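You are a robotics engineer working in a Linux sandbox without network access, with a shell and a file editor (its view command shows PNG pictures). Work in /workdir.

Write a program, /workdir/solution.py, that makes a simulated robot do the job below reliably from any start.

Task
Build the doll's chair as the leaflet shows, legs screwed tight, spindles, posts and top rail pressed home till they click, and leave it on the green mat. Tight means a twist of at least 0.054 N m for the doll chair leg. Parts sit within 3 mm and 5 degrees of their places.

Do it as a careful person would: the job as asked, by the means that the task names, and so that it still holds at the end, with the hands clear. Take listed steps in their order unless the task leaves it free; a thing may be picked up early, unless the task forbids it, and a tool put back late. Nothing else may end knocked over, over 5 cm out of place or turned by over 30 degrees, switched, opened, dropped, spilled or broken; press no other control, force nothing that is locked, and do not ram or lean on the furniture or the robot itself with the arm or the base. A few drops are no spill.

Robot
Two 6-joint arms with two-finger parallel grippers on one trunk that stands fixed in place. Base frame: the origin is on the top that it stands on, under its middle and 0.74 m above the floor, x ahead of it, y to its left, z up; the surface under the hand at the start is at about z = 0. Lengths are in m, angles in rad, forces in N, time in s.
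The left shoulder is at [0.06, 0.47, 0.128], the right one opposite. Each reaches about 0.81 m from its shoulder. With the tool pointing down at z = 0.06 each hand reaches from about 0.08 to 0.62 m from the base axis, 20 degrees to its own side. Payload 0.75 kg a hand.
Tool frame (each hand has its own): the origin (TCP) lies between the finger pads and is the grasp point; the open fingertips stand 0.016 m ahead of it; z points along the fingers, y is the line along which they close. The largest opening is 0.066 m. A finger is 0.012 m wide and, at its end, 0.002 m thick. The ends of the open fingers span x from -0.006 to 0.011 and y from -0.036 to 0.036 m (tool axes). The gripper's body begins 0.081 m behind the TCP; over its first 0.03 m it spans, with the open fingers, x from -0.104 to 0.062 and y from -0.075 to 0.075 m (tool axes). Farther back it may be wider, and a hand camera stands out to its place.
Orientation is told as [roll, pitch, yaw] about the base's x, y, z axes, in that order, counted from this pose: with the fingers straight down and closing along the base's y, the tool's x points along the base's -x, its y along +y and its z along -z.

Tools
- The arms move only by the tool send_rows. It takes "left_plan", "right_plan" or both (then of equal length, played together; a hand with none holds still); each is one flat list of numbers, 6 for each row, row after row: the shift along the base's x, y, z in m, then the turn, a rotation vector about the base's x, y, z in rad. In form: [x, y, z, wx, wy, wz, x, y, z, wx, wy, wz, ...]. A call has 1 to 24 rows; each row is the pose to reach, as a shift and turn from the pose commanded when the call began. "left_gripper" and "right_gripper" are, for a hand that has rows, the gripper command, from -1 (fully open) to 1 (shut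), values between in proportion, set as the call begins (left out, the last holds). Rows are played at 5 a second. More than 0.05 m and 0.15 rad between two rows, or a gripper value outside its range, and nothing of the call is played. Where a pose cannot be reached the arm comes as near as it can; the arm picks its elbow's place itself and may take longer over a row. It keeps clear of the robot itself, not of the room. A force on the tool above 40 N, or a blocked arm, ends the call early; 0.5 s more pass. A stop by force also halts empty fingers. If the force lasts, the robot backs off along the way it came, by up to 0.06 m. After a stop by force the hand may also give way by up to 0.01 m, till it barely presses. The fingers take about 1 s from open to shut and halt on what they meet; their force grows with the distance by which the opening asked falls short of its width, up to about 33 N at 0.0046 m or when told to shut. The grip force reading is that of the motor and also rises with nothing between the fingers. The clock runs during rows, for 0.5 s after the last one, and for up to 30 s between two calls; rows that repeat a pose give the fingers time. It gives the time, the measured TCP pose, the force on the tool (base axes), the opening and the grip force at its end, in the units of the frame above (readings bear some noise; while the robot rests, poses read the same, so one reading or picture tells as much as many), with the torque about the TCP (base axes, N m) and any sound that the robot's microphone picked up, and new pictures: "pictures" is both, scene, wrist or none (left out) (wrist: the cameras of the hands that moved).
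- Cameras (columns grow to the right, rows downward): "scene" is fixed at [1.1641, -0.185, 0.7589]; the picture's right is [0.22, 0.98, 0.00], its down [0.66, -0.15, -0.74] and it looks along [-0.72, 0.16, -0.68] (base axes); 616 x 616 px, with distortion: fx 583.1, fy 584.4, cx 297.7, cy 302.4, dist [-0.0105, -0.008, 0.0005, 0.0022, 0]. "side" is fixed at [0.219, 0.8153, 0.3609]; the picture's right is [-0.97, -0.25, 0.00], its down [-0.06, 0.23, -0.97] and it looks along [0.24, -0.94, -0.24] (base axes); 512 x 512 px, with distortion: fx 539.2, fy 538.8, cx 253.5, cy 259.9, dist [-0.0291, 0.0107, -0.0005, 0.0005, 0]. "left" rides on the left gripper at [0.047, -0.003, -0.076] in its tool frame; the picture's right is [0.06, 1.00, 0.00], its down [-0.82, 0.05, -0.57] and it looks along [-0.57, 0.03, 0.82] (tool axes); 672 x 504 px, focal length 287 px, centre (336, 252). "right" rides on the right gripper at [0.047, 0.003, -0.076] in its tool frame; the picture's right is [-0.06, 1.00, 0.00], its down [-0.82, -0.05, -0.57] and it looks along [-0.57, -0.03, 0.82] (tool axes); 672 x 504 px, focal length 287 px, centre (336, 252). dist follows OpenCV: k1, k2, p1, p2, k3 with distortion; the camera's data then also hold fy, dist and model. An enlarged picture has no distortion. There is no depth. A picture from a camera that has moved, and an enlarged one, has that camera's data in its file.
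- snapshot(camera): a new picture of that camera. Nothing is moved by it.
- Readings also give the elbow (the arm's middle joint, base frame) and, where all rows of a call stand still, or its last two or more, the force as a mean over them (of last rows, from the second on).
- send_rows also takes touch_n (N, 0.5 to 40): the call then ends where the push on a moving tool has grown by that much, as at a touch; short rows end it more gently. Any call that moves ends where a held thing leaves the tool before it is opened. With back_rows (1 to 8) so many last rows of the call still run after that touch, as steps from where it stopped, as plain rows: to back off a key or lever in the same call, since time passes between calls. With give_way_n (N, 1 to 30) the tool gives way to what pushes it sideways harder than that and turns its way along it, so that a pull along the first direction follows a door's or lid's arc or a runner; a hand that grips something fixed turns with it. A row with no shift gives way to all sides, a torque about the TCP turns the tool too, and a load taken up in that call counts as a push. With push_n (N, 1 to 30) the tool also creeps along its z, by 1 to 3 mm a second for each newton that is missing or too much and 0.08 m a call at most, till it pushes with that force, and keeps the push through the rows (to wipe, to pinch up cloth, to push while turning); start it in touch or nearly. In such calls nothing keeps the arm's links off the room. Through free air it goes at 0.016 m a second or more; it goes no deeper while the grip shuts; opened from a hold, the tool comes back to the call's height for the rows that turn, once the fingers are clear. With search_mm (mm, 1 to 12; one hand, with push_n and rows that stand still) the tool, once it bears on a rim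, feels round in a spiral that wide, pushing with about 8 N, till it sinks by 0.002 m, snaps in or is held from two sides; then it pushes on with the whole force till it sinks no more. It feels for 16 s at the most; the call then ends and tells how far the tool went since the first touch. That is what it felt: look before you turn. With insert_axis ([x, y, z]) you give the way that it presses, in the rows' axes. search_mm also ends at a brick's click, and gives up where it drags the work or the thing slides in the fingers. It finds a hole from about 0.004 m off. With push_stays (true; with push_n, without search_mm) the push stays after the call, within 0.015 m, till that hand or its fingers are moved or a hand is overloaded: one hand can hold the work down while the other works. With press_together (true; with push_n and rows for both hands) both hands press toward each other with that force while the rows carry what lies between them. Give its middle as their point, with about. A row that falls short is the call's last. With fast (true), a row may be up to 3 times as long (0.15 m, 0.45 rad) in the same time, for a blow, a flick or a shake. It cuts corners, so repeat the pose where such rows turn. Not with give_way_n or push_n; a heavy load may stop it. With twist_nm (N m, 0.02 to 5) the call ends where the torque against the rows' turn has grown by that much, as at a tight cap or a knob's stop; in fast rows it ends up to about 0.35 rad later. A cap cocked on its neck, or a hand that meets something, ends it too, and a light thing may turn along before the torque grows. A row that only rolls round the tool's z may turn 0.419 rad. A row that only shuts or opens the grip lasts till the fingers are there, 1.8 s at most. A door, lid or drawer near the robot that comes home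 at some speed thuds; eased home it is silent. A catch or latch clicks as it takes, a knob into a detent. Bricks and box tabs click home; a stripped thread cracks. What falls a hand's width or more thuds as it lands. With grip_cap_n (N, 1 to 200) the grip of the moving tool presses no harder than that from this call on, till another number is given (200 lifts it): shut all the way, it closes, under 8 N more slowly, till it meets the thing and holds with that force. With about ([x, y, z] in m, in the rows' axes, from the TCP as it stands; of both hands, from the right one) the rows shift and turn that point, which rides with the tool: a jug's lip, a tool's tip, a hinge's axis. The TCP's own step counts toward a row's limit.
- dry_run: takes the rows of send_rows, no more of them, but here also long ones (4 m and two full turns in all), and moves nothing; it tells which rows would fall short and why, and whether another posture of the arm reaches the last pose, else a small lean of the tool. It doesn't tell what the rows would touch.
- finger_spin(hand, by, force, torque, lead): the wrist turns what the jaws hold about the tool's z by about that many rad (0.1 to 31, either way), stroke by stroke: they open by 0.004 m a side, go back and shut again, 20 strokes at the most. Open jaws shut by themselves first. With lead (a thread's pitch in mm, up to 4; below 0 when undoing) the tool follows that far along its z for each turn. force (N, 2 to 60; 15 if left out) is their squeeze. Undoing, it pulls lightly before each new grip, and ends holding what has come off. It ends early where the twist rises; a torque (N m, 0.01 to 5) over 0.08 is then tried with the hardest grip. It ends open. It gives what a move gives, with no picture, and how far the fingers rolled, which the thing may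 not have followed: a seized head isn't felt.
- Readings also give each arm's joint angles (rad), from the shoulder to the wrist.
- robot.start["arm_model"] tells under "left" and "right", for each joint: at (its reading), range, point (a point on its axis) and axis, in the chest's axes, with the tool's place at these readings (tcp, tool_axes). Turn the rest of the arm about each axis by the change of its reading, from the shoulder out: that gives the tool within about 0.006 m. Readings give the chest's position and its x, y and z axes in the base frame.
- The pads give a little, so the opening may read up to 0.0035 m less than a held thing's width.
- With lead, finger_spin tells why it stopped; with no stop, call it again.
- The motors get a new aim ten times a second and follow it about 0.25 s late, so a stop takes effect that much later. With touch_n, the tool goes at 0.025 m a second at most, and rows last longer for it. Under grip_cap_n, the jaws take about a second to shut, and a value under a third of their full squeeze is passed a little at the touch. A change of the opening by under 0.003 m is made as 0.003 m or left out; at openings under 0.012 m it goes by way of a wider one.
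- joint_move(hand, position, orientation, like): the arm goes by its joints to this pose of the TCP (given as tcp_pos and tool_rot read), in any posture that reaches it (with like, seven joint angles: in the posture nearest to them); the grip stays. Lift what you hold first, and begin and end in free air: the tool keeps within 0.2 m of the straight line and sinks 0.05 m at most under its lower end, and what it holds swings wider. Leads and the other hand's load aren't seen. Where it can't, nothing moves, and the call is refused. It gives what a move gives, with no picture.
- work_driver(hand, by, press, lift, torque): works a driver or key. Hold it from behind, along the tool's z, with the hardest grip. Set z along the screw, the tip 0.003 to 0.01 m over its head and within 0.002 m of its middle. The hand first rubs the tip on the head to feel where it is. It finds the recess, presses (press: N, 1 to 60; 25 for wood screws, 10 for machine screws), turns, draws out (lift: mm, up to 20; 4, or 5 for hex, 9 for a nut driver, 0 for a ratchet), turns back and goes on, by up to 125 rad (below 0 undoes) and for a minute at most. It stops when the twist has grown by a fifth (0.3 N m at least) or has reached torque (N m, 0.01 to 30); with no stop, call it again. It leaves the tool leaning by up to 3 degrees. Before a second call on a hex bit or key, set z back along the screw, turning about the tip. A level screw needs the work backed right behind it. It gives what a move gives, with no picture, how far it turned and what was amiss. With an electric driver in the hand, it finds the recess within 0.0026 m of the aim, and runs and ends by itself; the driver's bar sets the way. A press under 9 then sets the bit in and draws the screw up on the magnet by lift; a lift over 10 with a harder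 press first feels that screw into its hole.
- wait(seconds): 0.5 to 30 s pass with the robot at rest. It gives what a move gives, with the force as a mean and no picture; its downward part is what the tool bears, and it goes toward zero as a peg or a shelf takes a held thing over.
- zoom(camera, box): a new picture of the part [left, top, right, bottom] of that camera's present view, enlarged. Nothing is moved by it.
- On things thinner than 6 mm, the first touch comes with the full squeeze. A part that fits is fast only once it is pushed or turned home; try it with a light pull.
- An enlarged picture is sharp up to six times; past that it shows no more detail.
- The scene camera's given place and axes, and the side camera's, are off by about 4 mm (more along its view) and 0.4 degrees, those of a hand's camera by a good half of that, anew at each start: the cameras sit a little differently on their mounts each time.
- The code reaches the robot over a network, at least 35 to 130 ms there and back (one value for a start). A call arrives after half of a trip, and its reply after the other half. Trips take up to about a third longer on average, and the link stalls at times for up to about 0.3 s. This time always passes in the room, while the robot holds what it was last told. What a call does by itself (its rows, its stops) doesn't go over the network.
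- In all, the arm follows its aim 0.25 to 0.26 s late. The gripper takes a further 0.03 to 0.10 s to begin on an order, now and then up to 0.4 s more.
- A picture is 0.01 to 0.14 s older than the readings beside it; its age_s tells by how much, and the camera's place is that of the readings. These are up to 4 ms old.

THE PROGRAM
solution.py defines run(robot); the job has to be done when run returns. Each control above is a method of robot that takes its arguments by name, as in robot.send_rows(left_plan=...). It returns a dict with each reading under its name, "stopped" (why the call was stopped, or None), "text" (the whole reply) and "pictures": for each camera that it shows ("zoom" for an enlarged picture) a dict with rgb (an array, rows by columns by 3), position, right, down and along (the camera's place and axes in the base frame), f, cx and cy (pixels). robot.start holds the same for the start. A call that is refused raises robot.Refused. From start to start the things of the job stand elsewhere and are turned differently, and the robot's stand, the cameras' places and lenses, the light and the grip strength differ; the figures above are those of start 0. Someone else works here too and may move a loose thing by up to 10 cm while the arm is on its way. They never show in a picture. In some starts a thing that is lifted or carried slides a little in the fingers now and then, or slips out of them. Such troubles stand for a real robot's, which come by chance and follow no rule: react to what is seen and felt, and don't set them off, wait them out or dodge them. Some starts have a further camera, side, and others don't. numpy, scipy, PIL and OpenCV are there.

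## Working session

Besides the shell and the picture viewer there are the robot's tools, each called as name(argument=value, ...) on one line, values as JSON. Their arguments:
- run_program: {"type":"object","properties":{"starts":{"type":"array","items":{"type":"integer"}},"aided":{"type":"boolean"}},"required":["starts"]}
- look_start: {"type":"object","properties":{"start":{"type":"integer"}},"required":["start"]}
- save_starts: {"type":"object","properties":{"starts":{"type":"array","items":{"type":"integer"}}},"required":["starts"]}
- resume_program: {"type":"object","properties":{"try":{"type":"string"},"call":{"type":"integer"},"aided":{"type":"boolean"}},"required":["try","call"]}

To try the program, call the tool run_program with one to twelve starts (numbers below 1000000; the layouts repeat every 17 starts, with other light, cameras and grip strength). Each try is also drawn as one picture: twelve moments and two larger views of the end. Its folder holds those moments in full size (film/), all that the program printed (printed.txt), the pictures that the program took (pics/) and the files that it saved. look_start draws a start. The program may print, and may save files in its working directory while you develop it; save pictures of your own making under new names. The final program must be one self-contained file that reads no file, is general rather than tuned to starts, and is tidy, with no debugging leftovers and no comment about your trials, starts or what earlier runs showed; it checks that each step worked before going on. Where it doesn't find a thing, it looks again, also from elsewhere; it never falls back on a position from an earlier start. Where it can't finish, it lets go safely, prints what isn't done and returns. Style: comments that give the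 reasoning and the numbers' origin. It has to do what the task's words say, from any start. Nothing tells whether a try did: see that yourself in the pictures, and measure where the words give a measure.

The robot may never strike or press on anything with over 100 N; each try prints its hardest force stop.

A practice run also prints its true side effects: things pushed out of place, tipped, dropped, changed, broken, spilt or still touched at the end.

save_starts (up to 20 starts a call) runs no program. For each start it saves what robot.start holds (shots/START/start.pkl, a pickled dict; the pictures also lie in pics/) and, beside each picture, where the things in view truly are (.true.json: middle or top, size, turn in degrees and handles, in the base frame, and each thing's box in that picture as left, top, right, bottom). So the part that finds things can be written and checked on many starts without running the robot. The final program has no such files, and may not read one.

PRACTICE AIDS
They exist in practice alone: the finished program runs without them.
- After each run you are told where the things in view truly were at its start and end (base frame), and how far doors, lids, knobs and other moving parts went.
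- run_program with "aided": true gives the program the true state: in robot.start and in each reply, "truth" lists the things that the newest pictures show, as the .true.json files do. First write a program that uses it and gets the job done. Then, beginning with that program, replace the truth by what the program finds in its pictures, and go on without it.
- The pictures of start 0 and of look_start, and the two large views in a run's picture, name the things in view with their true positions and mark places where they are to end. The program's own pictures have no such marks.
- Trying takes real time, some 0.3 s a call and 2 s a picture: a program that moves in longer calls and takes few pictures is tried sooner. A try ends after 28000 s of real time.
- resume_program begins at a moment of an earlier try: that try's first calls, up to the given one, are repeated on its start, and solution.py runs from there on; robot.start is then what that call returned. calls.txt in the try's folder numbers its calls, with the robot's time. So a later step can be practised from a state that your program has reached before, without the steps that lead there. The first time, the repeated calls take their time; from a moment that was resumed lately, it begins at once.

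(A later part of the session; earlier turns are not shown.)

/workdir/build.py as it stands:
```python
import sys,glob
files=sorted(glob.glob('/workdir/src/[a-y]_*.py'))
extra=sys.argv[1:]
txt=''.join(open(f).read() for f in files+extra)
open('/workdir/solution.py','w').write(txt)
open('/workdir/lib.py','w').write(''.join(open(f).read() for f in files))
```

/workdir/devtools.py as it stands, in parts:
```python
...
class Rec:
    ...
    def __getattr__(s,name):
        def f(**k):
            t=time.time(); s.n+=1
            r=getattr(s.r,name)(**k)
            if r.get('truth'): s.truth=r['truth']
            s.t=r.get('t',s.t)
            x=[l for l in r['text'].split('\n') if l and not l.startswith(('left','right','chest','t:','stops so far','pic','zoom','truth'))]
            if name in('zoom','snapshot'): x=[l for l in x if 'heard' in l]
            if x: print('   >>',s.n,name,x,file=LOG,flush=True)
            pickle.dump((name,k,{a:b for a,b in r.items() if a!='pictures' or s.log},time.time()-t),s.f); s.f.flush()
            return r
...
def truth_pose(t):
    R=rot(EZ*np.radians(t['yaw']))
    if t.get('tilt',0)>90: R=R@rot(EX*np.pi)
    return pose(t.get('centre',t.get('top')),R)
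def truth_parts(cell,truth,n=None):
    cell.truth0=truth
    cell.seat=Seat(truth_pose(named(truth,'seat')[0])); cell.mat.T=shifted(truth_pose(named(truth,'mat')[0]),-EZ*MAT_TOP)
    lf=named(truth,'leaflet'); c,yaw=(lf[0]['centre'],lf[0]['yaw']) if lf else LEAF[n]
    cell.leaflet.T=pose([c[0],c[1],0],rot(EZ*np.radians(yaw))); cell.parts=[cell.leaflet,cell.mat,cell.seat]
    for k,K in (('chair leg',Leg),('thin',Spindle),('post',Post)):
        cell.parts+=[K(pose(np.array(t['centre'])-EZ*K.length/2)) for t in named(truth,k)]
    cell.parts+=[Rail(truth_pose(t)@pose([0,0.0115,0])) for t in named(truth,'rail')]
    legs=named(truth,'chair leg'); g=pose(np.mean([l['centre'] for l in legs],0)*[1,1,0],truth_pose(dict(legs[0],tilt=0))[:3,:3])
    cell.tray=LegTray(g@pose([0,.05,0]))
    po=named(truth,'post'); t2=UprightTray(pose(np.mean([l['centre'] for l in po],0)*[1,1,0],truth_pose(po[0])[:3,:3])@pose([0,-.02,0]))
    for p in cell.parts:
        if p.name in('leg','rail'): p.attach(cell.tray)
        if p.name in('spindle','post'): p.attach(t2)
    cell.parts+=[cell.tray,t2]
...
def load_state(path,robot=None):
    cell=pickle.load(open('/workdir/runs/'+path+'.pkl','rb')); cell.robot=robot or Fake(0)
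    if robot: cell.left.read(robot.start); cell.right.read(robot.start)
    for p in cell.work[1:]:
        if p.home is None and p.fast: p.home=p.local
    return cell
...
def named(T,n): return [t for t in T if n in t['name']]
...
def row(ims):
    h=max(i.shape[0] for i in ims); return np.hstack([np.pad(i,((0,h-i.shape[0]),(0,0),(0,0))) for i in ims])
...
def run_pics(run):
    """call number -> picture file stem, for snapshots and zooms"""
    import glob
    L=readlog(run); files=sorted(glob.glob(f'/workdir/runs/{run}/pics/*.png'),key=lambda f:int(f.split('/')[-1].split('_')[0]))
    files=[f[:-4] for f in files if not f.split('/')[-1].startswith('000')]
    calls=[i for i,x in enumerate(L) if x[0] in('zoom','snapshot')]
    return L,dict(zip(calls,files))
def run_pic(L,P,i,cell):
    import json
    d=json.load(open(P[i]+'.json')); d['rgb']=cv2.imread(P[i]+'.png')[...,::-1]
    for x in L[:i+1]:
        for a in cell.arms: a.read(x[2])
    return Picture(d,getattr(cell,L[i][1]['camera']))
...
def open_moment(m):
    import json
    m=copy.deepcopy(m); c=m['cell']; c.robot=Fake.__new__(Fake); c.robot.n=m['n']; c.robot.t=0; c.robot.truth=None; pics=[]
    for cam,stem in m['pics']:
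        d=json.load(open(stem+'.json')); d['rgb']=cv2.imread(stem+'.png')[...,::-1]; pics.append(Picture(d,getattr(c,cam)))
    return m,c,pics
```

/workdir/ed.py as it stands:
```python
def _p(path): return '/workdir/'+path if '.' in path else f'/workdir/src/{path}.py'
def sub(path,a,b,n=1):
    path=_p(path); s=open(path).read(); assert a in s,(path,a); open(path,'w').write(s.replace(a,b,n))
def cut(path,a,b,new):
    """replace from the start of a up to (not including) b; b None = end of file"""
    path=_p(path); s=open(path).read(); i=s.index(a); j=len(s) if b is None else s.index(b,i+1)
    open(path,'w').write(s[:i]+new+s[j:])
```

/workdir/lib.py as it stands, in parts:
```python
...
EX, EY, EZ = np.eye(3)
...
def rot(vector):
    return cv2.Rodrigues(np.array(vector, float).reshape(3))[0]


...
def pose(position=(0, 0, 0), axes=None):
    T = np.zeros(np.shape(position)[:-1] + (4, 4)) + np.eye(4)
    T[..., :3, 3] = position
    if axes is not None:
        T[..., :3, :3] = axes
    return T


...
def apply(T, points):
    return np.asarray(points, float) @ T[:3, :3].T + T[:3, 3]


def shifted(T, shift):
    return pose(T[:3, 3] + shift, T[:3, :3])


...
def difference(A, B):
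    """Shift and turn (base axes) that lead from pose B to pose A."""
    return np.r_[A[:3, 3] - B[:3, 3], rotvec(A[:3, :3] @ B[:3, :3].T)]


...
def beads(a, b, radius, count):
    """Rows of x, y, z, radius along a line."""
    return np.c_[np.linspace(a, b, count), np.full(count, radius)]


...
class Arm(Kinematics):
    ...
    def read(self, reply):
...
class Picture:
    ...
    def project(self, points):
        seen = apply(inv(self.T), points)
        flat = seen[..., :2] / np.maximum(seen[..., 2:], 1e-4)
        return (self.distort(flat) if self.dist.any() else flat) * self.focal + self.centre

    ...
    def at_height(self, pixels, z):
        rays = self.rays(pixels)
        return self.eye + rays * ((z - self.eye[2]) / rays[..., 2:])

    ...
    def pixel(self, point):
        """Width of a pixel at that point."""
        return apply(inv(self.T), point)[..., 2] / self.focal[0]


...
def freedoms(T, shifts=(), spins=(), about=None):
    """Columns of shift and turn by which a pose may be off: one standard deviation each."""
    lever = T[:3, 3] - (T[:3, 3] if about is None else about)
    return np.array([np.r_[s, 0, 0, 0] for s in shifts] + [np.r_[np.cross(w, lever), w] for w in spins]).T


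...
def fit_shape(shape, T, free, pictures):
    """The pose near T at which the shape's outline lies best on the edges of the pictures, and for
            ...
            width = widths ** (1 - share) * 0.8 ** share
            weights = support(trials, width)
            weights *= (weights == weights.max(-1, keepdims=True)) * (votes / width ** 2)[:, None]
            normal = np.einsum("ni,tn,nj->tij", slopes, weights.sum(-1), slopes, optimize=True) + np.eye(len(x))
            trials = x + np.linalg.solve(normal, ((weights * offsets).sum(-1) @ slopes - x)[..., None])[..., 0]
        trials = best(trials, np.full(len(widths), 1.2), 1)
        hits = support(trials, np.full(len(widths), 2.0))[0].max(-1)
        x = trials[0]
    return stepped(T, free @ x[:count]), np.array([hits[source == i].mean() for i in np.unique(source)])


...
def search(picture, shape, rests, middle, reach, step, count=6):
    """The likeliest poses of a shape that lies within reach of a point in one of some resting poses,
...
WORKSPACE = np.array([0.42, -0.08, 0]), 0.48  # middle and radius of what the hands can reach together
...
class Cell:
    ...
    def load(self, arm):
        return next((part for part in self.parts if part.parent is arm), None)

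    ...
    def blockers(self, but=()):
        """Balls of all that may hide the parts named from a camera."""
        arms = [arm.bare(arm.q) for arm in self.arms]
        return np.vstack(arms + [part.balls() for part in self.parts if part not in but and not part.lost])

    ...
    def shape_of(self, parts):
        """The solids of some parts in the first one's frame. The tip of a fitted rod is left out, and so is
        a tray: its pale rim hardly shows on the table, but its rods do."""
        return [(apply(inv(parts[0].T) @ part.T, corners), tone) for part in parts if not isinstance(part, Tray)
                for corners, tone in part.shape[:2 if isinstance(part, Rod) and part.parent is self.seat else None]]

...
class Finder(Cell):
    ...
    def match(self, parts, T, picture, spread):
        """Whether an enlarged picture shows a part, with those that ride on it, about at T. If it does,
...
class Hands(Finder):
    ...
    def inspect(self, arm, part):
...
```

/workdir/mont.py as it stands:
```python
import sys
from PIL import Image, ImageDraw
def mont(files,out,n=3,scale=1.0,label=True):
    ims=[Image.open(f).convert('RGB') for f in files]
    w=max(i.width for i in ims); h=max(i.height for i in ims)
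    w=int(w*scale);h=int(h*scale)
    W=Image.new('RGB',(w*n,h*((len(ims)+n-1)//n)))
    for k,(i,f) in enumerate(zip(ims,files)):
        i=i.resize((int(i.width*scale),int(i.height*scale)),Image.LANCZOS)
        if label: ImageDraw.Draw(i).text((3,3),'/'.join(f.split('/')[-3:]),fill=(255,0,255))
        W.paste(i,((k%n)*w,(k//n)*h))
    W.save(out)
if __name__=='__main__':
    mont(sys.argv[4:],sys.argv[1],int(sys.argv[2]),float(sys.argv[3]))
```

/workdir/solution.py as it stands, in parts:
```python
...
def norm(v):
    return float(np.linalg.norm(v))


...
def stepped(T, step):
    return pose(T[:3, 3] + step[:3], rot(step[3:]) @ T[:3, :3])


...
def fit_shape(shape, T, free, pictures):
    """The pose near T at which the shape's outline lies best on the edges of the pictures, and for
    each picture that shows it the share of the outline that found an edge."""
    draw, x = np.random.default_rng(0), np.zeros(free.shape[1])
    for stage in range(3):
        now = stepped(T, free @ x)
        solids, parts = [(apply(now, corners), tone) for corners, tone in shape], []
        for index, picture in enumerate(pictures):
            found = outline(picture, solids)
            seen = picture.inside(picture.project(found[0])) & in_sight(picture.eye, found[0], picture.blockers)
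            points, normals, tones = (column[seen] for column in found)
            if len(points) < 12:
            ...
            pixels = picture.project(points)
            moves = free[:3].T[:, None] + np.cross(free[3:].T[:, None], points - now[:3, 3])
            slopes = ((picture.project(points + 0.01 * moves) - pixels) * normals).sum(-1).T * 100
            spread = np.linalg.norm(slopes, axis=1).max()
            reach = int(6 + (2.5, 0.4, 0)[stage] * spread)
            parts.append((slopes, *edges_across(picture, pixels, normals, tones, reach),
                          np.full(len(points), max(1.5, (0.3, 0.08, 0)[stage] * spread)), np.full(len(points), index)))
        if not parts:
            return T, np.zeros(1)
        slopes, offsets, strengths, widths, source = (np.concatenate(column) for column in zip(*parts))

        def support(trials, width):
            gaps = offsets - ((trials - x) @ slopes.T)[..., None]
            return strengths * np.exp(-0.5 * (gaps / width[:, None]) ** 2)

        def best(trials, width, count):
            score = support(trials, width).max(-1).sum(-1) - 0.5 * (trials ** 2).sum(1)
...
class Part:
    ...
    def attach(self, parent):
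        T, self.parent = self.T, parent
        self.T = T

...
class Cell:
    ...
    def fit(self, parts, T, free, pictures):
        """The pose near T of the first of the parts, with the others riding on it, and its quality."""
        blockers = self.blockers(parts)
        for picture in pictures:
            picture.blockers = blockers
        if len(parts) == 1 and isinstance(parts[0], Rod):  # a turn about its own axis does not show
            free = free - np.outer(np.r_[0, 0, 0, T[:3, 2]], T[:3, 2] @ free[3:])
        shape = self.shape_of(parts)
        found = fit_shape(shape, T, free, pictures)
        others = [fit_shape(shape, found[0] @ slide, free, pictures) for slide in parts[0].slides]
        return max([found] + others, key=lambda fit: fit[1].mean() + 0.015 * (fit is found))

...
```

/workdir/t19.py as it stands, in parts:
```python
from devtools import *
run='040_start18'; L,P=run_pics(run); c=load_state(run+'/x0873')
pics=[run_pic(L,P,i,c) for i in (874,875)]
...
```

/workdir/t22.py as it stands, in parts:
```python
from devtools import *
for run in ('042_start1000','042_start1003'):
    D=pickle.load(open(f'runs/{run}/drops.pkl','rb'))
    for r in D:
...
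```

```bash
cd /workdir; cp old/solution_041.py solution.py; python3 t7.py '043_*'; grep -B14 -A22 TROUBLE runs/043_start46/notes.txt | cut -c1-170; echo; grep -B22 -A26 TROUBLE runs/043_start52/notes.txt | cut -c1-200
```

```text
043_start42 | 890 entered(a spindle) [-0.9, -4.5, -0.3]; 907 again(a spindle); 1271 again(the top rail)
043_start44 | 138 again(a leg); 155 again(a leg); 1215 straighten [1.0]; 1226 straighten [0.62]
043_start46 | 1079 held(a post) [-3.9, 0.1, -1.4] [0.78, 0.6, 0.48]; 1116 TROUBLE the post stands beside its hole ['<lambda>:2367', 'f; 1197 straighten [0.74]
043_start48 | 236 held(a leg) [4.1, 0.2, -4.7] [0.75, 0.88, 0.68]; 1104 entered(a post) [-0.7, -2.0, -1.2]; 1111 again(a post)
043_start49 | 1021 entered(a spindle) [-0.5, -1.5, -1.0]
043_start50 | 430 held(a leg) [-0.3, -0.1, -0.4] [0.75, 0.7, 0.28]; 1013 entered(a spindle) [0.3, -1.9, -0.2]; 1143 entered(a post) [1.1, -1.8, 0.5]; 1154 again(a post); 1199 straighten [0.79]
043_start51 | 1090 held(a post) [-0.1, 0.0, 0.2] [0.26, 0.47, 0.56]
043_start52 | 1202 held(the top rail) [-8.9, 4.0, -0.3] [0.72, 0.73]; 1242 TROUBLE the rail is not to be seen ['fit_rail:2259', 'fetch:
[1089 1601s] hold 0.94 [452.1, -97.5, 152.0]
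[1096 1622s] held down [-0.8, -1.0, -0.1]
[1097 1623s] push 3 [-0.7, 0.1, -1.2, 6.0, -9.0, 1.1] [ 2.1 -0.7  6.1]
[1098 1624s] push 6 [-0.4, 0.3, -1.1, 6.1, -2.2, 1.6] [-2.8  1.2  9.5]
[1099 1625s] push 9 [0.3, 0.8, -0.9, 1.0, 4.0, 3.7] [-0.9 -0.2 13.1]
[1100 1626s] push 12 [0.4, 1.0, -0.8, 0.6, 7.7, -1.9] [ 5.1 -2.9 16.4]
[1105 1628s] started [2.1, -0.7, 3.9] [0.68 0.54 0.65]
[1106 1629s] push 3 [0.3, 0.9, -1.0, 2.5, 6.9, -2.9] [ 0.  -0.5  5.5]
[1107 1630s] push 6 [0.8, 0.7, -0.8, 4.1, 5.6, 3.1] [-6.2  2.4  8. ]
[1108 1631s] push 9 [0.7, 0.6, -0.8, 2.1, 1.3, 3.6] [-6.2  2.6 10. ]
[1109 1632s] push 12 [0.3, 0.7, -0.7, 0.4, -3.2, 3.2] [-5.3  3.3 13.7]
[1110 1633s] push 15 [0.2, 0.7, -0.4, -1.1, -1.4, 3.2] [-1.8 -0.4 17.7]
[1111 1634s] push 18 [0.4, 0.6, 0.9, -5.9, 10.3, -0.9] [ 5.6 -3.  21.4]
[1116 1636s] started [1.3, -1.1, 3.7] [0.71 0.49 0.55]
[1116 1636s] !! TROUBLE the post stands beside its hole ['<lambda>:2367', 'fit_upright:2153', 'start_upright:2176']
[1119 1636s] == freeing the hands
[1124 1645s] == looking how things stand
[1128 1656s] match seat scene [-1.0, -1.2, 0.0, 0.0, 0.0, -4.6] [0.82]
[1129 1656s] match leaflet scene [0.3, 0.1, 0.0, 0.0, 0.0, -0.2] [0.8]
[1130 1656s] match mat scene [-2.4, -1.9, 0.0, 0.0, 0.0, -1.3] [0.94]
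[1131 1656s] match rail scene [-0.1, 0.1, 0.0, 0.0, 0.0, 1.0] [0.75]
[1132 1656s] == fitting a post
[1137 1667s] work [-0.0, -0.0, 0.0, 0.0, 0.0, -0.9] 0.7 0
[1137 1667s] discs 1 [0.1, 0.2, -0.1]
[1138 1667s] held [1.1, -0.4, 0.5, -9.7, -16.3, 0.0] [0.67 0.5  0.54]
[1150 1684s] above [0.2, 0.4, 2.3]
[1151 1685s] enter 0.7 [0.5, -0.2, -0.7]
[1153 1685s] work [-0.1, -0.3, 0.0, 0.0, 0.0, -0.7] 0.69 0
[1153 1685s] discs 0 [0.0, 0.0, 0.0]
[1154 1685s] held [-0.4, -0.1, -0.4, -9.4, 16.8, -0.0] [0.66 0.59 0.57]
[1154 1685s] entered [0.2, -0.0, -1.0]
[1154 1685s] hold 0.94 [450.9, -99.0, 152.0]
[1159 1700s] held down [-0.9, 0.2, -0.0]
[1160 1700s] push 3 [-1.7, -0.1, -1.1, 14.6, -17.1, -0.8] [ 2.6 -1.2  6.1]
[1161 1701s] push 6 [0.3, 1.0, -0.7, 4.8, 3.8, -0.4] [ 6.5 -5.6 10. ]
[1162 1702s] push 9 [0.8, 0.8, 0.1, -2.0, 6.0, 1.5] [ 4.7 -2.8 12.1]
[1163 1703s] push 12 [0.8, 0.5, 0.5, -5.3, 8.9, 1.6] [ 3.9 -2.4 14.1]

[1202 1640s] held [-8.9, 4.0, -0.3, -7.1, 15.3, 15.1] [0.72 0.73]
[1209 1653s] match rail scene [5.8, -1.7, 0.0, 0.0, 0.0, -66.7] [0.37]
[1210 1653s] seek rail scene [551.6, -361.6, -670.0] [0.62]
[1211 1653s] match rail scene [6.6, -2.7, 0.0, 0.0, 0.0, -88.0] [0.39]
[1211 1653s] seek rail scene [551.4, -361.5, -667.0] [0.62]
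[1212 1653s] match rail scene [6.6, -2.6, 0.0, 0.0, 0.0, -87.8] [0.38]
[1212 1653s] seek rail scene [564.3, -373.3, -821.5] [0.52]
[1213 1653s] match rail scene [6.4, -2.4, 0.0, 0.0, 0.0, -83.8] [0.38]
[1216 1664s] seek rail right [104.5, 270.3, 2126.4] [0.64]
[1217 1664s] match rail right [-437.6, 622.0, -6.0, 0.0, 0.0, 2670.7] [0.31]
[1217 1664s] seek rail right [90.2, 291.9, 2084.0] [0.55]
[1218 1664s] match rail right [-446.2, 636.7, -6.0, 0.0, 0.0, 2664.9] [0.29]
[1223 1682s] seek rail left [-36.5, 376.7, -935.5] [0.5]
[1224 1682s] match rail left [-585.1, 740.6, -6.0, 0.0, 0.0, -298.6] [0.32]
[1224 1682s] seek rail left [-50.4, 392.3, -780.2] [0.49]
[1225 1682s] match rail left [-596.0, 753.5, -6.0, 0.0, 0.0, -197.8] [0.31]
[1225 1682s] seek rail left [103.3, 387.9, -2679.8] [0.38]
[1226 1682s] match rail left [-442.8, 745.5, -6.0, -0.0, -0.0, -2121.3] [0.22]
[1230 1696s] seek rail right [557.7, -362.2, -646.6] [0.58]
[1231 1696s] match rail right [9.8, -1.9, 0.0, 0.0, 0.0, -37.6] [0.4]
[1231 1696s] seek rail right [577.3, -379.3, -787.5] [0.51]
[1232 1696s] match rail right [17.7, -8.0, 0.0, 0.0, 0.0, -134.7] [0.36]
[1242 1732s] !! TROUBLE the rail is not to be seen ['fit_rail:2259', 'fetch:1785', 'lay:1608', 'locate:1400']
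[1245 1732s] == freeing the hands
[1250 1739s] == looking how things stand
[1253 1742s] match seat scene [0.2, -0.0, 0.0, 0.0, 0.0, 0.8] [0.83]
[1254 1742s] match leaflet scene [-0.0, 0.0, 0.0, 0.0, 0.0, -0.2] [0.74]
[1255 1742s] match mat scene [-1.9, -2.0, 0.0, 0.0, 0.0, -2.9] [0.86]
[1258 1742s] seek rail scene [551.5, -361.6, -667.7] [0.61]
[1259 1742s] match rail scene [6.3, -2.0, 0.0, 0.0, 0.0, -78.8] [0.37]
[1259 1742s] seek rail scene [564.0, -373.2, -819.9] [0.5]
[1260 1742s] match rail scene [6.6, -2.7, 0.0, 0.0, 0.0, -88.9] [0.39]
[1260 1742s] seek rail scene [28.8, -407.6, -144.0] [0.34]
[1261 1742s] match rail scene [-504.8, -52.4, -6.0, 0.0, 0.0, 277.9] [0.2]
[1263 1749s] seek rail right [559.3, -363.1, -643.8] [0.9]
[1264 1749s] match rail right [13.1, -4.7, -0.5, -110.5, 14.8, -98.5] [0.65]
[1266 1749s] cross [-3.8, 0.9, 2.3, -27.7, 42.8, 15.1] [0.62 0.54] ([0.547, -0.371, 0.024], -37.0, 8, [0.004, 0.045])
[1266 1749s] == fitting the top rail
[1274 1770s] work [-0.3, 0.1, 0.0, 0.0, 0.0, -1.3] 0.72 0
[1274 1770s] discs 0 [0.0, 0.0, 0.0]
[1274 1770s] back spindle -0.2 [0.0, 0.0] [0.87 0.81 0.6 ]
[1274 1770s] back spindle -0.3 [0.0, -0.0] [0.84 0.78 0.67]
[1274 1770s] back spindle -0.2 [0.3, -0.0] [0.81 0.84 0.65]
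[1274 1770s] back spindle -0.3 [-0.1, 0.0] [0.86 0.82 0.59]
[1274 1770s] back post -2.4 [-0.0, 1.0] [0.72 0.7  0.64]
[1274 1770s] back spindle -0.3 [0.2, -0.1] [0.73 0.84 0.68]
[1274 1770s] back post -0.3 [-0.3, 0.6] [0.75 0.76 0.66]
[1276 1778s] fetch rail 0.82
[1279 1781s] pick rail [1.0, 0.2, 1.0, 7.6, -6.8, -3.2] [0.55 0.5 ]
```

```bash
cd /workdir; sed -n '/== fitting the top rail/,/1209/p' runs/043_start52/notes.txt | grep -v " back " | head -14| cut -c1-200; ls runs/043_start52 | grep -E "k1(19|2)"; sed -n '/^\[10[5-8]/p' runs/043_start46/notes.txt | cut -c1-170; ls runs/043_start46 | grep -E "k1(0[6-9]|1[01])"
```

```text
[1176 1585s] == fitting the top rail
[1184 1605s] work [0.1, -0.1, 0.0, 0.0, 0.0, 0.3] 0.63 0
[1184 1605s] discs 0 [0.0, 0.0, 0.0]
[1186 1610s] match rail scene [-0.1, 0.1, 0.0, 0.0, 0.0, 2.0] [0.8]
[1186 1610s] restage right 0.0 0.82 [545.2, -358.3, -565.2]
[1190 1618s] pick rail [1.3, 0.3, 1.3, -1.5, 2.3, 0.8] [0.74 0.67]
[1202 1640s] held [-8.9, 4.0, -0.3, -7.1, 15.3, 15.1] [0.72 0.73]
[1209 1653s] match rail scene [5.8, -1.7, 0.0, 0.0, 0.0, -66.7] [0.37]
[1266 1749s] == fitting the top rail
[1274 1770s] work [-0.3, 0.1, 0.0, 0.0, 0.0, -1.3] 0.72 0
[1274 1770s] discs 0 [0.0, 0.0, 0.0]
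[1276 1778s] fetch rail 0.82
[1279 1781s] pick rail [1.0, 0.2, 1.0, 7.6, -6.8, -3.2] [0.55 0.5 ]
[1290 1803s] work [0.5, -0.2, 0.0, 0.0, 0.0, -0.4] 0.63 0
k1190_pick.jpg
k1245_trouble.jpg
k1264_seek.jpg
k1266_cross.jpg
k1273_back.jpg
k1279_pick.jpg
k1291_inspect.jpg
[1052 1544s] push 3 [-0.4, -1.1, -0.2, -1.6, -0.3, -4.9] [-2.6 11.1  0.2]
[1053 1544s] push 6 [-0.4, -1.1, -0.1, 0.1, -0.4, -7.2] [-0.8  6.5  4.4]
[1054 1545s] push 9 [-0.4, 0.5, 0.3, 5.7, -0.8, -0.1] [ 0.5 -1.3 10.1]
[1055 1546s] push 12 [-0.5, -0.1, 0.1, 2.5, -0.6, 1.5] [ 2.2 -8.3 16.4]
[1056 1547s] push 15 [-0.4, -0.2, 0.6, 3.7, -1.6, -0.7] [ 1.8 -5.4 18.3]
[1057 1548s] push 18 [-0.4, -0.3, 1.0, 0.9, -2.5, -2.3] [ 0.6 -5.  19.9]
[1058 1549s] push 21 [0.4, -0.2, 3.5, -6.9, -14.1, 0.8] [-0.3  4.4 17.5]
[1059 1550s] push 24 [0.3, -0.7, 5.5, -3.9, -16.1, -5.5] [-1.8  7.4 21.1]
[1062 1552s] pressed 0.5 1 ([0.357, -0.073, 0.205], -86.0, 0, [0.143, 0.267])
[1064 1556s] == fitting a post
[1065 1556s] match post scene [-0.0, -0.0, 0.0, 0.0, 0.0, 0.0] [0.84]
[1065 1556s] fetch post 0.66
[1069 1567s] pick post [-1.7, 0.5, -0.8, 0.3, -1.0, -0.0] [0.72 0.79]
[1078 1590s] work [-0.4, -0.2, 0.0, 0.0, 0.0, -2.3] 0.67 0
[1078 1590s] discs 1 [-0.0, 0.2, 0.8]
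[1079 1590s] held [-3.9, 0.1, -1.4, 1.0, 24.8, 0.1] [0.78 0.6  0.48]
[1085 1600s] above [0.2, -0.0, 3.5]
[1086 1601s] enter 2.5 [0.4, -0.6, -2.5]
[1088 1601s] work [-0.1, -0.1, 0.0, 0.0, 0.0, -0.2] 0.67 0
[1088 1601s] discs 0 [0.0, 0.0, 0.0]
[1089 1601s] held [-0.4, 0.5, -0.2, 1.2, 5.5, -0.0] [0.73 0.67 0.36]
[1089 1601s] entered [0.1, -0.0, -2.7]
[1089 1601s] hold 0.94 [452.1, -97.5, 152.0]
k1069_pick.jpg
k1079_inspect.jpg
k1089_inspect.jpg
k1105_started.jpg
k1116_started.jpg
k1119_trouble.jpg
```

```bash
cd /workdir; rm -f view/a.png; python3 mont.py view/a.png 1 0.8 runs/043_start46/k1089_inspect.jpg runs/043_start46/k1116_started.jpg runs/043_start52/k1266_cross.jpg
```

```text
(no output)
```

View /workdir/view/a.png

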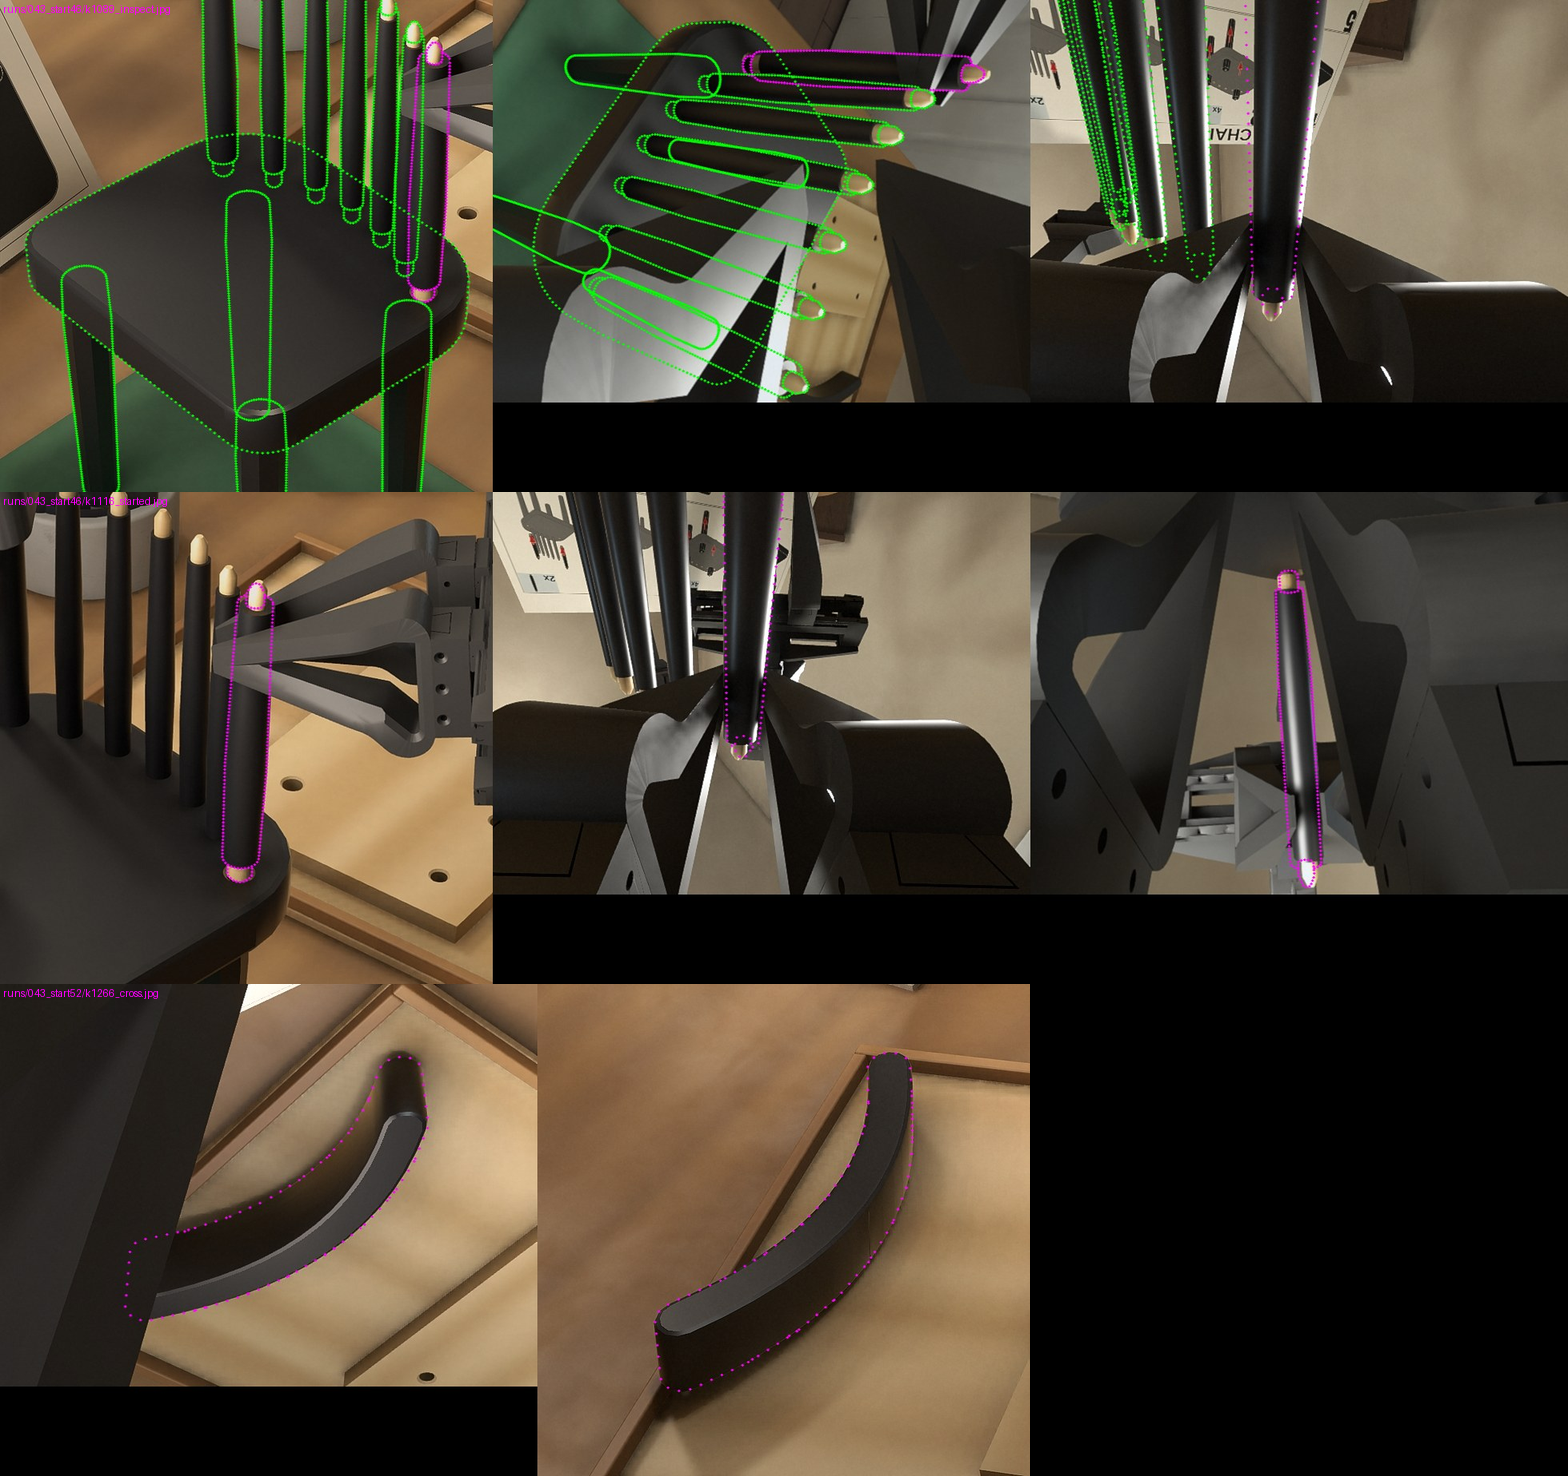

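```bash
cd /workdir; cat > t23.py <<'E'
"""dataset of rail pictures with the true rail pose"""
from devtools import *
import glob,re,os
out=[]
for d in sorted(glob.glob('runs/04[23]_start??')):
    run=d[5:]; notes=open(d+'/notes.txt').read()
    m=re.search(r'\[(\d+) \d+s\] == fitting the top rail',notes)
    if not m: continue
    L,P=run_pics(run); n0=int(m[1]); c=load_state(f'{run}/s{n0:04d}')
    ts=next(named(L[i][2]['truth'],'seat')[0] for i in range(n0,n0+20) if L[i][2].get('truth') and named(L[i][2]['truth'],'seat'))
    off=c.seat.T[:3,3]-ts['centre']
    for l in notes[m.start():].split('\n'):
        k=re.match(r'\[(\d+) \d+s\] (pick rail|held \[)',l)
        if not k: continue
        n=int(k[1]); calls=[i for i in (n-2,n-1,n) if i in P and all(j in P for j in range(i,n+1))]
        t=[x for i in calls for x in named(L[i][2].get('truth') or [],'rail')]
        if not t or t[0]['tilt']>3: continue
        for x in L[n-30:n+1]:
            for a in c.arms: a.read(x[2])
        T=shifted(truth_pose(t[0])@pose([0,.0115,0]),off); cc=copy.deepcopy(c); cc.robot=None
        out.append(dict(run=run,n=n,kind=k[2][:4],cell=cc,T=T,pics=[(L[i][1]['camera'],P[i]) for i in calls]))
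pickle.dump(out,open('rails.pkl','wb')); print(len(out))
E
python3 t23.py; cat > t24.py <<'E'
from devtools import *
import lib
rng=np.random.default_rng(0); R=[]
for m in pickle.load(open('rails.pkl','rb')):
    m,c,pics=open_moment(m); rail=[p for p in c.parts if p.name=='rail'][0]; arm=c.right; T0=m['T']; rail.parent=None; rail.T=T0
    x,y,z=arm.T[:3,:3].T
    free=freedoms(T0,[x*.003,y*.001,z*.003],[x*.015,y*.06,z*.015],arm.T[:3,3]) if m['kind']=='held' else freedoms(T0,np.diag([.006,.006,.0014]),np.diag([.005,.005,.05]))
    for p in pics: p.blockers=c.blockers([rail])
    res=[]
    for sl in [pose()]+rail.slides:
        T,q=fit_shape(c.shape_of([rail]),T0@sl,free,pics); res.append((T,q))
    R.append((m['run'],m['n'],m['kind'],[difference(T,T0) for T,q in res],[q for T,q in res]))
    print(m['run'][4:],m['n'],m['kind'],' '.join(f"{difference(T,T0)[5]*1e3:4.0f}:{q.mean():.2f}" for T,q in res))
E
python3 t24.py
```

```text
53
start34 1178 pick   -2:0.75  100:0.64   -1:0.75   -2:0.75 -117:0.63
start34 1188 held    5:0.77  118:0.67   56:0.69  -53:0.68 -120:0.68
start34 1197 pick    2:0.69  102:0.60    3:0.69    2:0.69 -109:0.56
start34 1208 held    3:0.56  111:0.46   62:0.51  -57:0.53 -116:0.50
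start34 1227 held   -1:0.51  118:0.41   36:0.45  -65:0.48 -125:0.46
start35 1227 pick   -6:0.78  138:0.67   -6:0.77   -6:0.78  -99:0.66
start35 1237 held    1:0.80  116:0.75   55:0.74  -56:0.74 -111:0.73
start35 1246 pick    6:0.68  112:0.60   57:0.61    5:0.68  -62:0.59
start35 1268 held   13:0.50  118:0.48   35:0.49  -54:0.51 -119:0.50
start35 1272 held    7:0.64  123:0.53   45:0.57  -54:0.54 -108:0.54
start35 1292 held   -0:0.49  115:0.49   42:0.42  -47:0.54 -118:0.51
start37 1122 pick    8:0.71  139:0.62    8:0.71  -16:0.65  -94:0.59
start39 1188 pick    4:0.73  105:0.64    4:0.73    4:0.74 -107:0.62
start39 1200 held   10:0.59  130:0.50   46:0.52  -56:0.51 -103:0.47
start39 1212 held    3:0.51  111:0.43    5:0.50  -61:0.44 -108:0.43
start42 1215 pick    3:0.80  130:0.72   73:0.72  -41:0.71  -99:0.69
start42 1223 held   -7:0.78  119:0.72   54:0.73  -49:0.74 -109:0.76
start42 1232 pick    6:0.66  139:0.54    6:0.66  -31:0.58  -89:0.55
start42 1245 held  -19:0.61  118:0.55   41:0.53  -60:0.55 -143:0.52
start42 1261 held  -11:0.60  109:0.53   55:0.51  -57:0.55 -128:0.49
start42 1274 held   -9:0.56  123:0.52   54:0.59  -61:0.53 -130:0.54
start44 1255 pick   -2:0.81  109:0.73   -2:0.81   -3:0.81 -107:0.70
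start44 1263 held  -10:0.80  119:0.69   58:0.69  -54:0.70 -122:0.69
start44 1274 pick   -2:0.64   80:0.52   -2:0.64   -2:0.64  -88:0.51
start44 1287 held   -2:0.65  119:0.52   34:0.55  -53:0.53 -115:0.51
start44 1302 held    4:0.57  119:0.47    7:0.57  -49:0.50 -117:0.46
start46 1226 pick    1:0.65  113:0.51    1:0.65    1:0.65 -116:0.49
start46 1235 held   -4:0.79  102:0.68   52:0.69  -48:0.66  -97:0.67
start46 1245 pick   -5:0.52  123:0.46   -5:0.52   -5:0.53  -72:0.43
start46 1256 held   -3:0.60  105:0.52   49:0.50  -44:0.52 -125:0.49
start46 1262 held   -3:0.50  111:0.43   32:0.45  -51:0.46 -122:0.43
start48 1165 pick   -5:0.62  104:0.51   -5:0.63   -5:0.62 -113:0.48
start48 1175 held   -4:0.62  118:0.53   33:0.58  -66:0.52 -121:0.51
start48 1189 held   -4:0.54  113:0.46   56:0.48  -42:0.48 -124:0.47
start49 1197 pick   -5:0.83  114:0.73   -5:0.84   -5:0.83 -122:0.69
start49 1205 held    8:0.83  127:0.70   55:0.72  -56:0.71 -119:0.70
start49 1214 pick    4:0.67  100:0.56    5:0.67    4:0.67  -90:0.54
start49 1227 held    6:0.56  111:0.45   11:0.56  -48:0.51 -103:0.49
start49 1236 held    4:0.48  122:0.41   36:0.39  -60:0.44 -127:0.41
start50 1230 pick    6:0.70  113:0.60    6:0.70  -58:0.61 -116:0.58
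start50 1240 held    9:0.72  105:0.65   67:0.65  -49:0.66 -108:0.64
start50 1249 pick   -3:0.49  114:0.40   15:0.44   -4:0.50 -120:0.41
start50 1261 held   -4:0.63  115:0.50   41:0.55  -53:0.53 -137:0.49
start50 1280 held   11:0.53  108:0.46   15:0.54  -60:0.45 -115:0.45
start51 1148 pick    2:0.76  102:0.65    3:0.75    2:0.76 -121:0.63
start51 1156 held    0:0.82  105:0.71   66:0.72  -60:0.71 -114:0.74
start51 1165 pick    7:0.67  103:0.55   10:0.64  -29:0.56 -109:0.53
start51 1178 held   -3:0.65  113:0.61   44:0.58  -69:0.60 -124:0.56
start51 1193 held   -3:0.53  125:0.52   52:0.48  -50:0.49 -118:0.46
start52 1190 pick    0:0.70  108:0.61    0:0.70    0:0.70 -111:0.60
start52 1202 held   -3:0.76  113:0.73   46:0.71  -59:0.69 -128:0.67
start52 1291 held    1:0.62  110:0.56   44:0.56  -32:0.57 -111:0.51
start52 1300 held    7:0.52   97:0.45   47:0.43  -55:0.45 -106:0.41
```

```bash
cd /workdir; cat > t24.py <<'E'
from devtools import *
import lib,inspect
src=inspect.getsource(lib.fit_shape).replace("np.array([hits[source == i].mean() for i in np.unique(source)])","(hits,votes,source,slopes,x)")
exec(src,lib.__dict__)
rng=np.random.default_rng(0); R=[]
for m in pickle.load(open('rails.pkl','rb')):
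    m,c,pics=open_moment(m); rail=[p for p in c.parts if p.name=='rail'][0]; arm=c.right; T0=m['T']; rail.parent=None; rail.T=T0
    x,y,z=arm.T[:3,:3].T
    free=freedoms(T0,[x*.003,y*.001,z*.003],[x*.015,y*.06,z*.015],arm.T[:3,3]) if m['kind']=='held' else freedoms(T0,np.diag([.006,.006,.0014]),np.diag([.005,.005,.05]))
    for p in pics: p.blockers=c.blockers([rail])
    res=[lib.fit_shape(c.shape_of([rail]),T0@sl,free,pics) for sl in [pose()]+rail.slides]
    R.append((m['run'],m['n'],m['kind'],[difference(T,T0)[5] for T,q in res],[q for T,q in res]))
pickle.dump(R,open('/tmp/R.pkl','wb'))
E
python3 t24.py; cat > t25.py <<'E'
from devtools import *
R=pickle.load(open('/tmp/R.pkl','rb'))
def per(f): return lambda h,v,s,sl,x: np.mean([f(h[s==i],v[s==i]) for i in np.unique(s)])
S={'mean':per(lambda h,v:h.mean()),'votes':per(lambda h,v:h@v/v.sum()),'votes2':per(lambda h,v:h@v**2/(v**2).sum()),'all':lambda h,v,s,sl,x:h@v/v.sum(),
 'sq':per(lambda h,v:(h@v/v.sum())**2), 'h2':per(lambda h,v:(h**2)@v/v.sum()),'first2':lambda h,v,s,sl,x:np.mean([h[s==i]@v[s==i]/v[s==i].sum() for i in np.unique(s)[:2]])}
for name,f in S.items():
    M=[]
    for run,n,kind,yaws,qs in R:
        sc=np.array([f(*q) for q in qs]); good=np.abs(np.array(yaws)-yaws[0])<0.02
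        M.append(sc[good].max()-sc[~good].max())
    print(name,np.sort(M)[:8].round(3),np.median(M).round(3),[R[i][:2] for i in np.argsort(M)[:3]])
E
python3 t25.py
```

```text
mean [-0.044 -0.031 -0.017  0.014  0.022  0.026  0.028  0.033] 0.074 [('042_start35', 1292), ('043_start42', 1274), ('042_start35', 1268)]
votes [-0.023 -0.015  0.012  0.025  0.046  0.057  0.063  0.067] 0.124 [('042_start35', 1292), ('043_start42', 1274), ('042_start35', 1268)]
votes2 [-0.006 -0.006  0.01   0.026  0.028  0.062  0.073  0.074] 0.183 [('043_start42', 1274), ('042_start35', 1292), ('043_start42', 1245)]
all [0.009 0.037 0.037 0.044 0.047 0.081 0.085 0.09 ] 0.129 [('042_start35', 1292), ('042_start35', 1268), ('043_start51', 1193)]
sq [-0.041 -0.003  0.015  0.018  0.063  0.069  0.078  0.078] 0.141 [('043_start42', 1274), ('042_start35', 1292), ('042_start35', 1268)]
h2 [-0.033 -0.014 -0.008  0.009  0.032  0.039  0.054  0.055] 0.099 [('043_start42', 1274), ('042_start35', 1292), ('043_start51', 1193)]
first2 [-0.02   0.001  0.003  0.046  0.059  0.063  0.067  0.091] 0.148 [('042_start35', 1268), ('042_start35', 1292), ('043_start42', 1274)]
```

```bash
cd /workdir; cat > /tmp/p2.py <<'E'
import sys; sys.path.insert(0,'/workdir')
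from ed import *
sub('e_fit','''    """The pose near T at which the shape's outline lies best on the edges of the pictures, and for
    each picture that shows it the share of the outline that found an edge. Each picture may also show
    the shape a little fatter or thinner, so that no distance is read from a width."""''','''    """The pose near T at which the shape's outline lies best on the edges of the pictures, for each
    picture that shows it the share of the outline that found an edge, and the share of all votes that it
    won. Each picture may also show the shape a little fatter or thinner, so that no distance is read from
    a width."""''')
sub('e_fit','return T, np.zeros(1)','return T, np.zeros(1), 0.0')
sub('e_fit','''    return stepped(T, free @ x[:count]), np.array([hits[source == i].mean() for i in np.unique(source)])''','''    quality = np.array([hits[source == i].mean() for i in np.unique(source)])
    return stepped(T, free @ x[:count]), quality, np.average(hits, weights=votes)''')
sub('i_cell','key=lambda fit: fit[1].mean() + 0.015 * (fit is found))','key=lambda fit: fit[2] + 0.03 * (fit is found))[:2]')
E
python3 /tmp/p2.py; python3 build.py; cp old/solution_041.py solution.py
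cat > t26.py <<'E'
"""stray samples: (name, cell, part, pictures, true centre, other centres)"""
from devtools import *
KIND={'leg':Leg,'spindle':Spindle,'post':Post,'rail':Rail}; KEY={'leg':'chair leg','spindle':'thin'}
S=[]
def strays(tr): return [t for t in tr if any(k in t['name'] for k in('chair leg','thin','post')) and 40<t.get('tilt',0)<140]
for run in ('042_start1000','042_start1003'):
    L,P=run_pics(run); D=pickle.load(open(f'runs/{run}/drops.pkl','rb')); before=[]
    for r in D:
        c=load_state(run+'/'+r['state']); now=strays(r['truth'][0]); key=KEY.get(r['kind'],r['kind'])
        new=named(r['truth'][0],'rail')[0] if key=='rail' else max(named(now,key),key=lambda t:min([norm(np.subtract(t['centre'],b['centre'])) for b in named(before,key)],default=1))
        part=KIND[r['kind']](r['at']); part.lost=True; c.parts.append(part); before=now
        pics=[run_pic(L,P,i,c) for i in r['pics'][:1]]; c.robot=None
        S.append((run[4:]+r['kind'],c,part,pics,np.array(new['centre']),[t['centre'] for t in now]))
for run,state,call,centre in (('040_start18','x0873',None,None),('042_start37','x1132',None,(0.761,-0.259,0.023))):
    L,P=run_pics(run); c=load_state(run+'/'+state); n=int(state[1:])
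    part=next((p for p in c.parts if p.lost),None) or c.load(c.right); part.attach(None); part.lost=True
    i=next(i for i in sorted(P) if i>n+4 and L[i][0]=='snapshot' and L[i][1]['camera']=='scene') if centre else 874
    pics=[run_pic(L,P,i,c)]; c.robot=None; print(run,i,part.name)
    S.append((run[4:]+part.name,c,part,pics,np.array(centre) if centre else None,[]))
pickle.dump(S,open('strays.pkl','wb'))
cv2.imwrite('view/a.png',row([s[3][0].rgb[...,::-1].astype(np.uint8) for s in S[-2:]]))
E
rm -f view/a.png; python3 t26.py; grep -a "at the end" -r runs/040_start18/*.txt | head -2 | cut -c1-300; ls runs/040_start18 | grep -v -E "^(k|s|x)[0-9]"
```

```text
040_start18 874 spindle
042_start37 1146 rail
calls.txt
film
film.png
log.pkl
notes.txt
pics
printed.txt
solution.py
```

View /workdir/view/a.png

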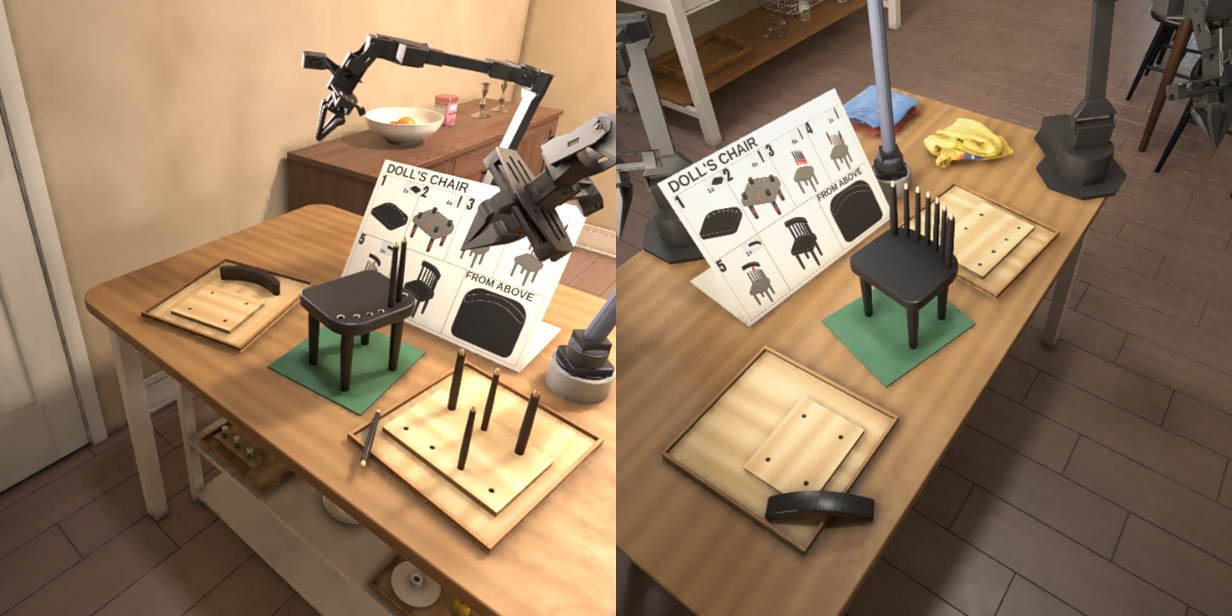

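```bash
cd /workdir; cat > t27.py <<'E'
from devtools import *
import lib,sys
S=pickle.load(open('strays.pkl','rb'))
def mixed(p,mixes,top):
    q=copy.copy(p); q.__dict__.pop('shade',None)
    v=np.clip((p.rgb@np.float32(mixes).T).max(-1),0,top); q.rgb=np.dstack([v]*3); return q
V={'plain':lambda p:p,
   'lin':lambda p:mixed(p,[(0.7,0.6,-1)],255),
   'max80':lambda p:mixed(p,[(1,0,-1),(-2,3,-1)],80),
   'max+':lambda p:mixed(p,[(1.3,0,-1.3),(-2,3,-1)],100),
   'max2':lambda p:mixed(p,[(1.5,0.3,-1.5),(-2,3.3,-1)],120)}
def rests(part):
    if part.name!='rail': return part.rests[-1:]
    return part.rests+[pose(EZ*.0315,rot(EX*np.pi/2)),pose(EZ*.0082,rot(-EX*np.pi/2))]
ims=[]
for name in sys.argv[1:]:
    out=[]; t0=time.time()
    for tag,c,part,pics,centre,others in S:
        p=V[name](pics[0]); p.blockers=c.blockers([part,c.leaflet])
        if centre is None: centre=p.at_height(np.array([371.,437.]),0.015)
        found=search(p,c.shape_of([part]),rests(part),*WORKSPACE,0.008,14); rank='-'; false=0
        for T in found:
            u=p.project(apply(T,part.beads[:,:3]).mean(0))
            if norm(u-p.project(centre))*p.pixel(centre)<0.02: rank=false; break
            false+=not any(norm(u-p.project(np.array(o)))*p.pixel(centre)<0.04 for o in others)
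        out.append(str(rank))
    print(name,' '.join(out),round(time.time()-t0))
    ims.append(np.vstack([np.clip(V[name](S[k][3][0]).rgb*2,0,255)[200:] for k in(-2,12)]).astype(np.uint8))
cv2.imwrite('view/a.png',row(ims))
E
rm -f view/a.png; python3 t27.py plain lin > /tmp/o1 & python3 t27.py max80 max+ max2; wait; cat /tmp/o1
```

```text
max80 0 0 0 0 0 0 0 0 - 1 0 0 0 0 0 0 1 0 - 0 2 0 100
max+ 0 0 0 0 0 0 0 0 - 1 0 0 0 0 0 0 1 0 - 0 2 0 100
max2 0 0 0 5 3 - 5 0 3 6 0 0 0 0 0 0 1 0 0 0 4 0 103
plain 0 13 - - - - - 0 - - 0 1 - 4 1 6 - 0 - 0 - - 102
lin 0 0 0 9 1 5 3 0 - - 0 0 0 0 0 0 1 0 - 0 - 0 100
```

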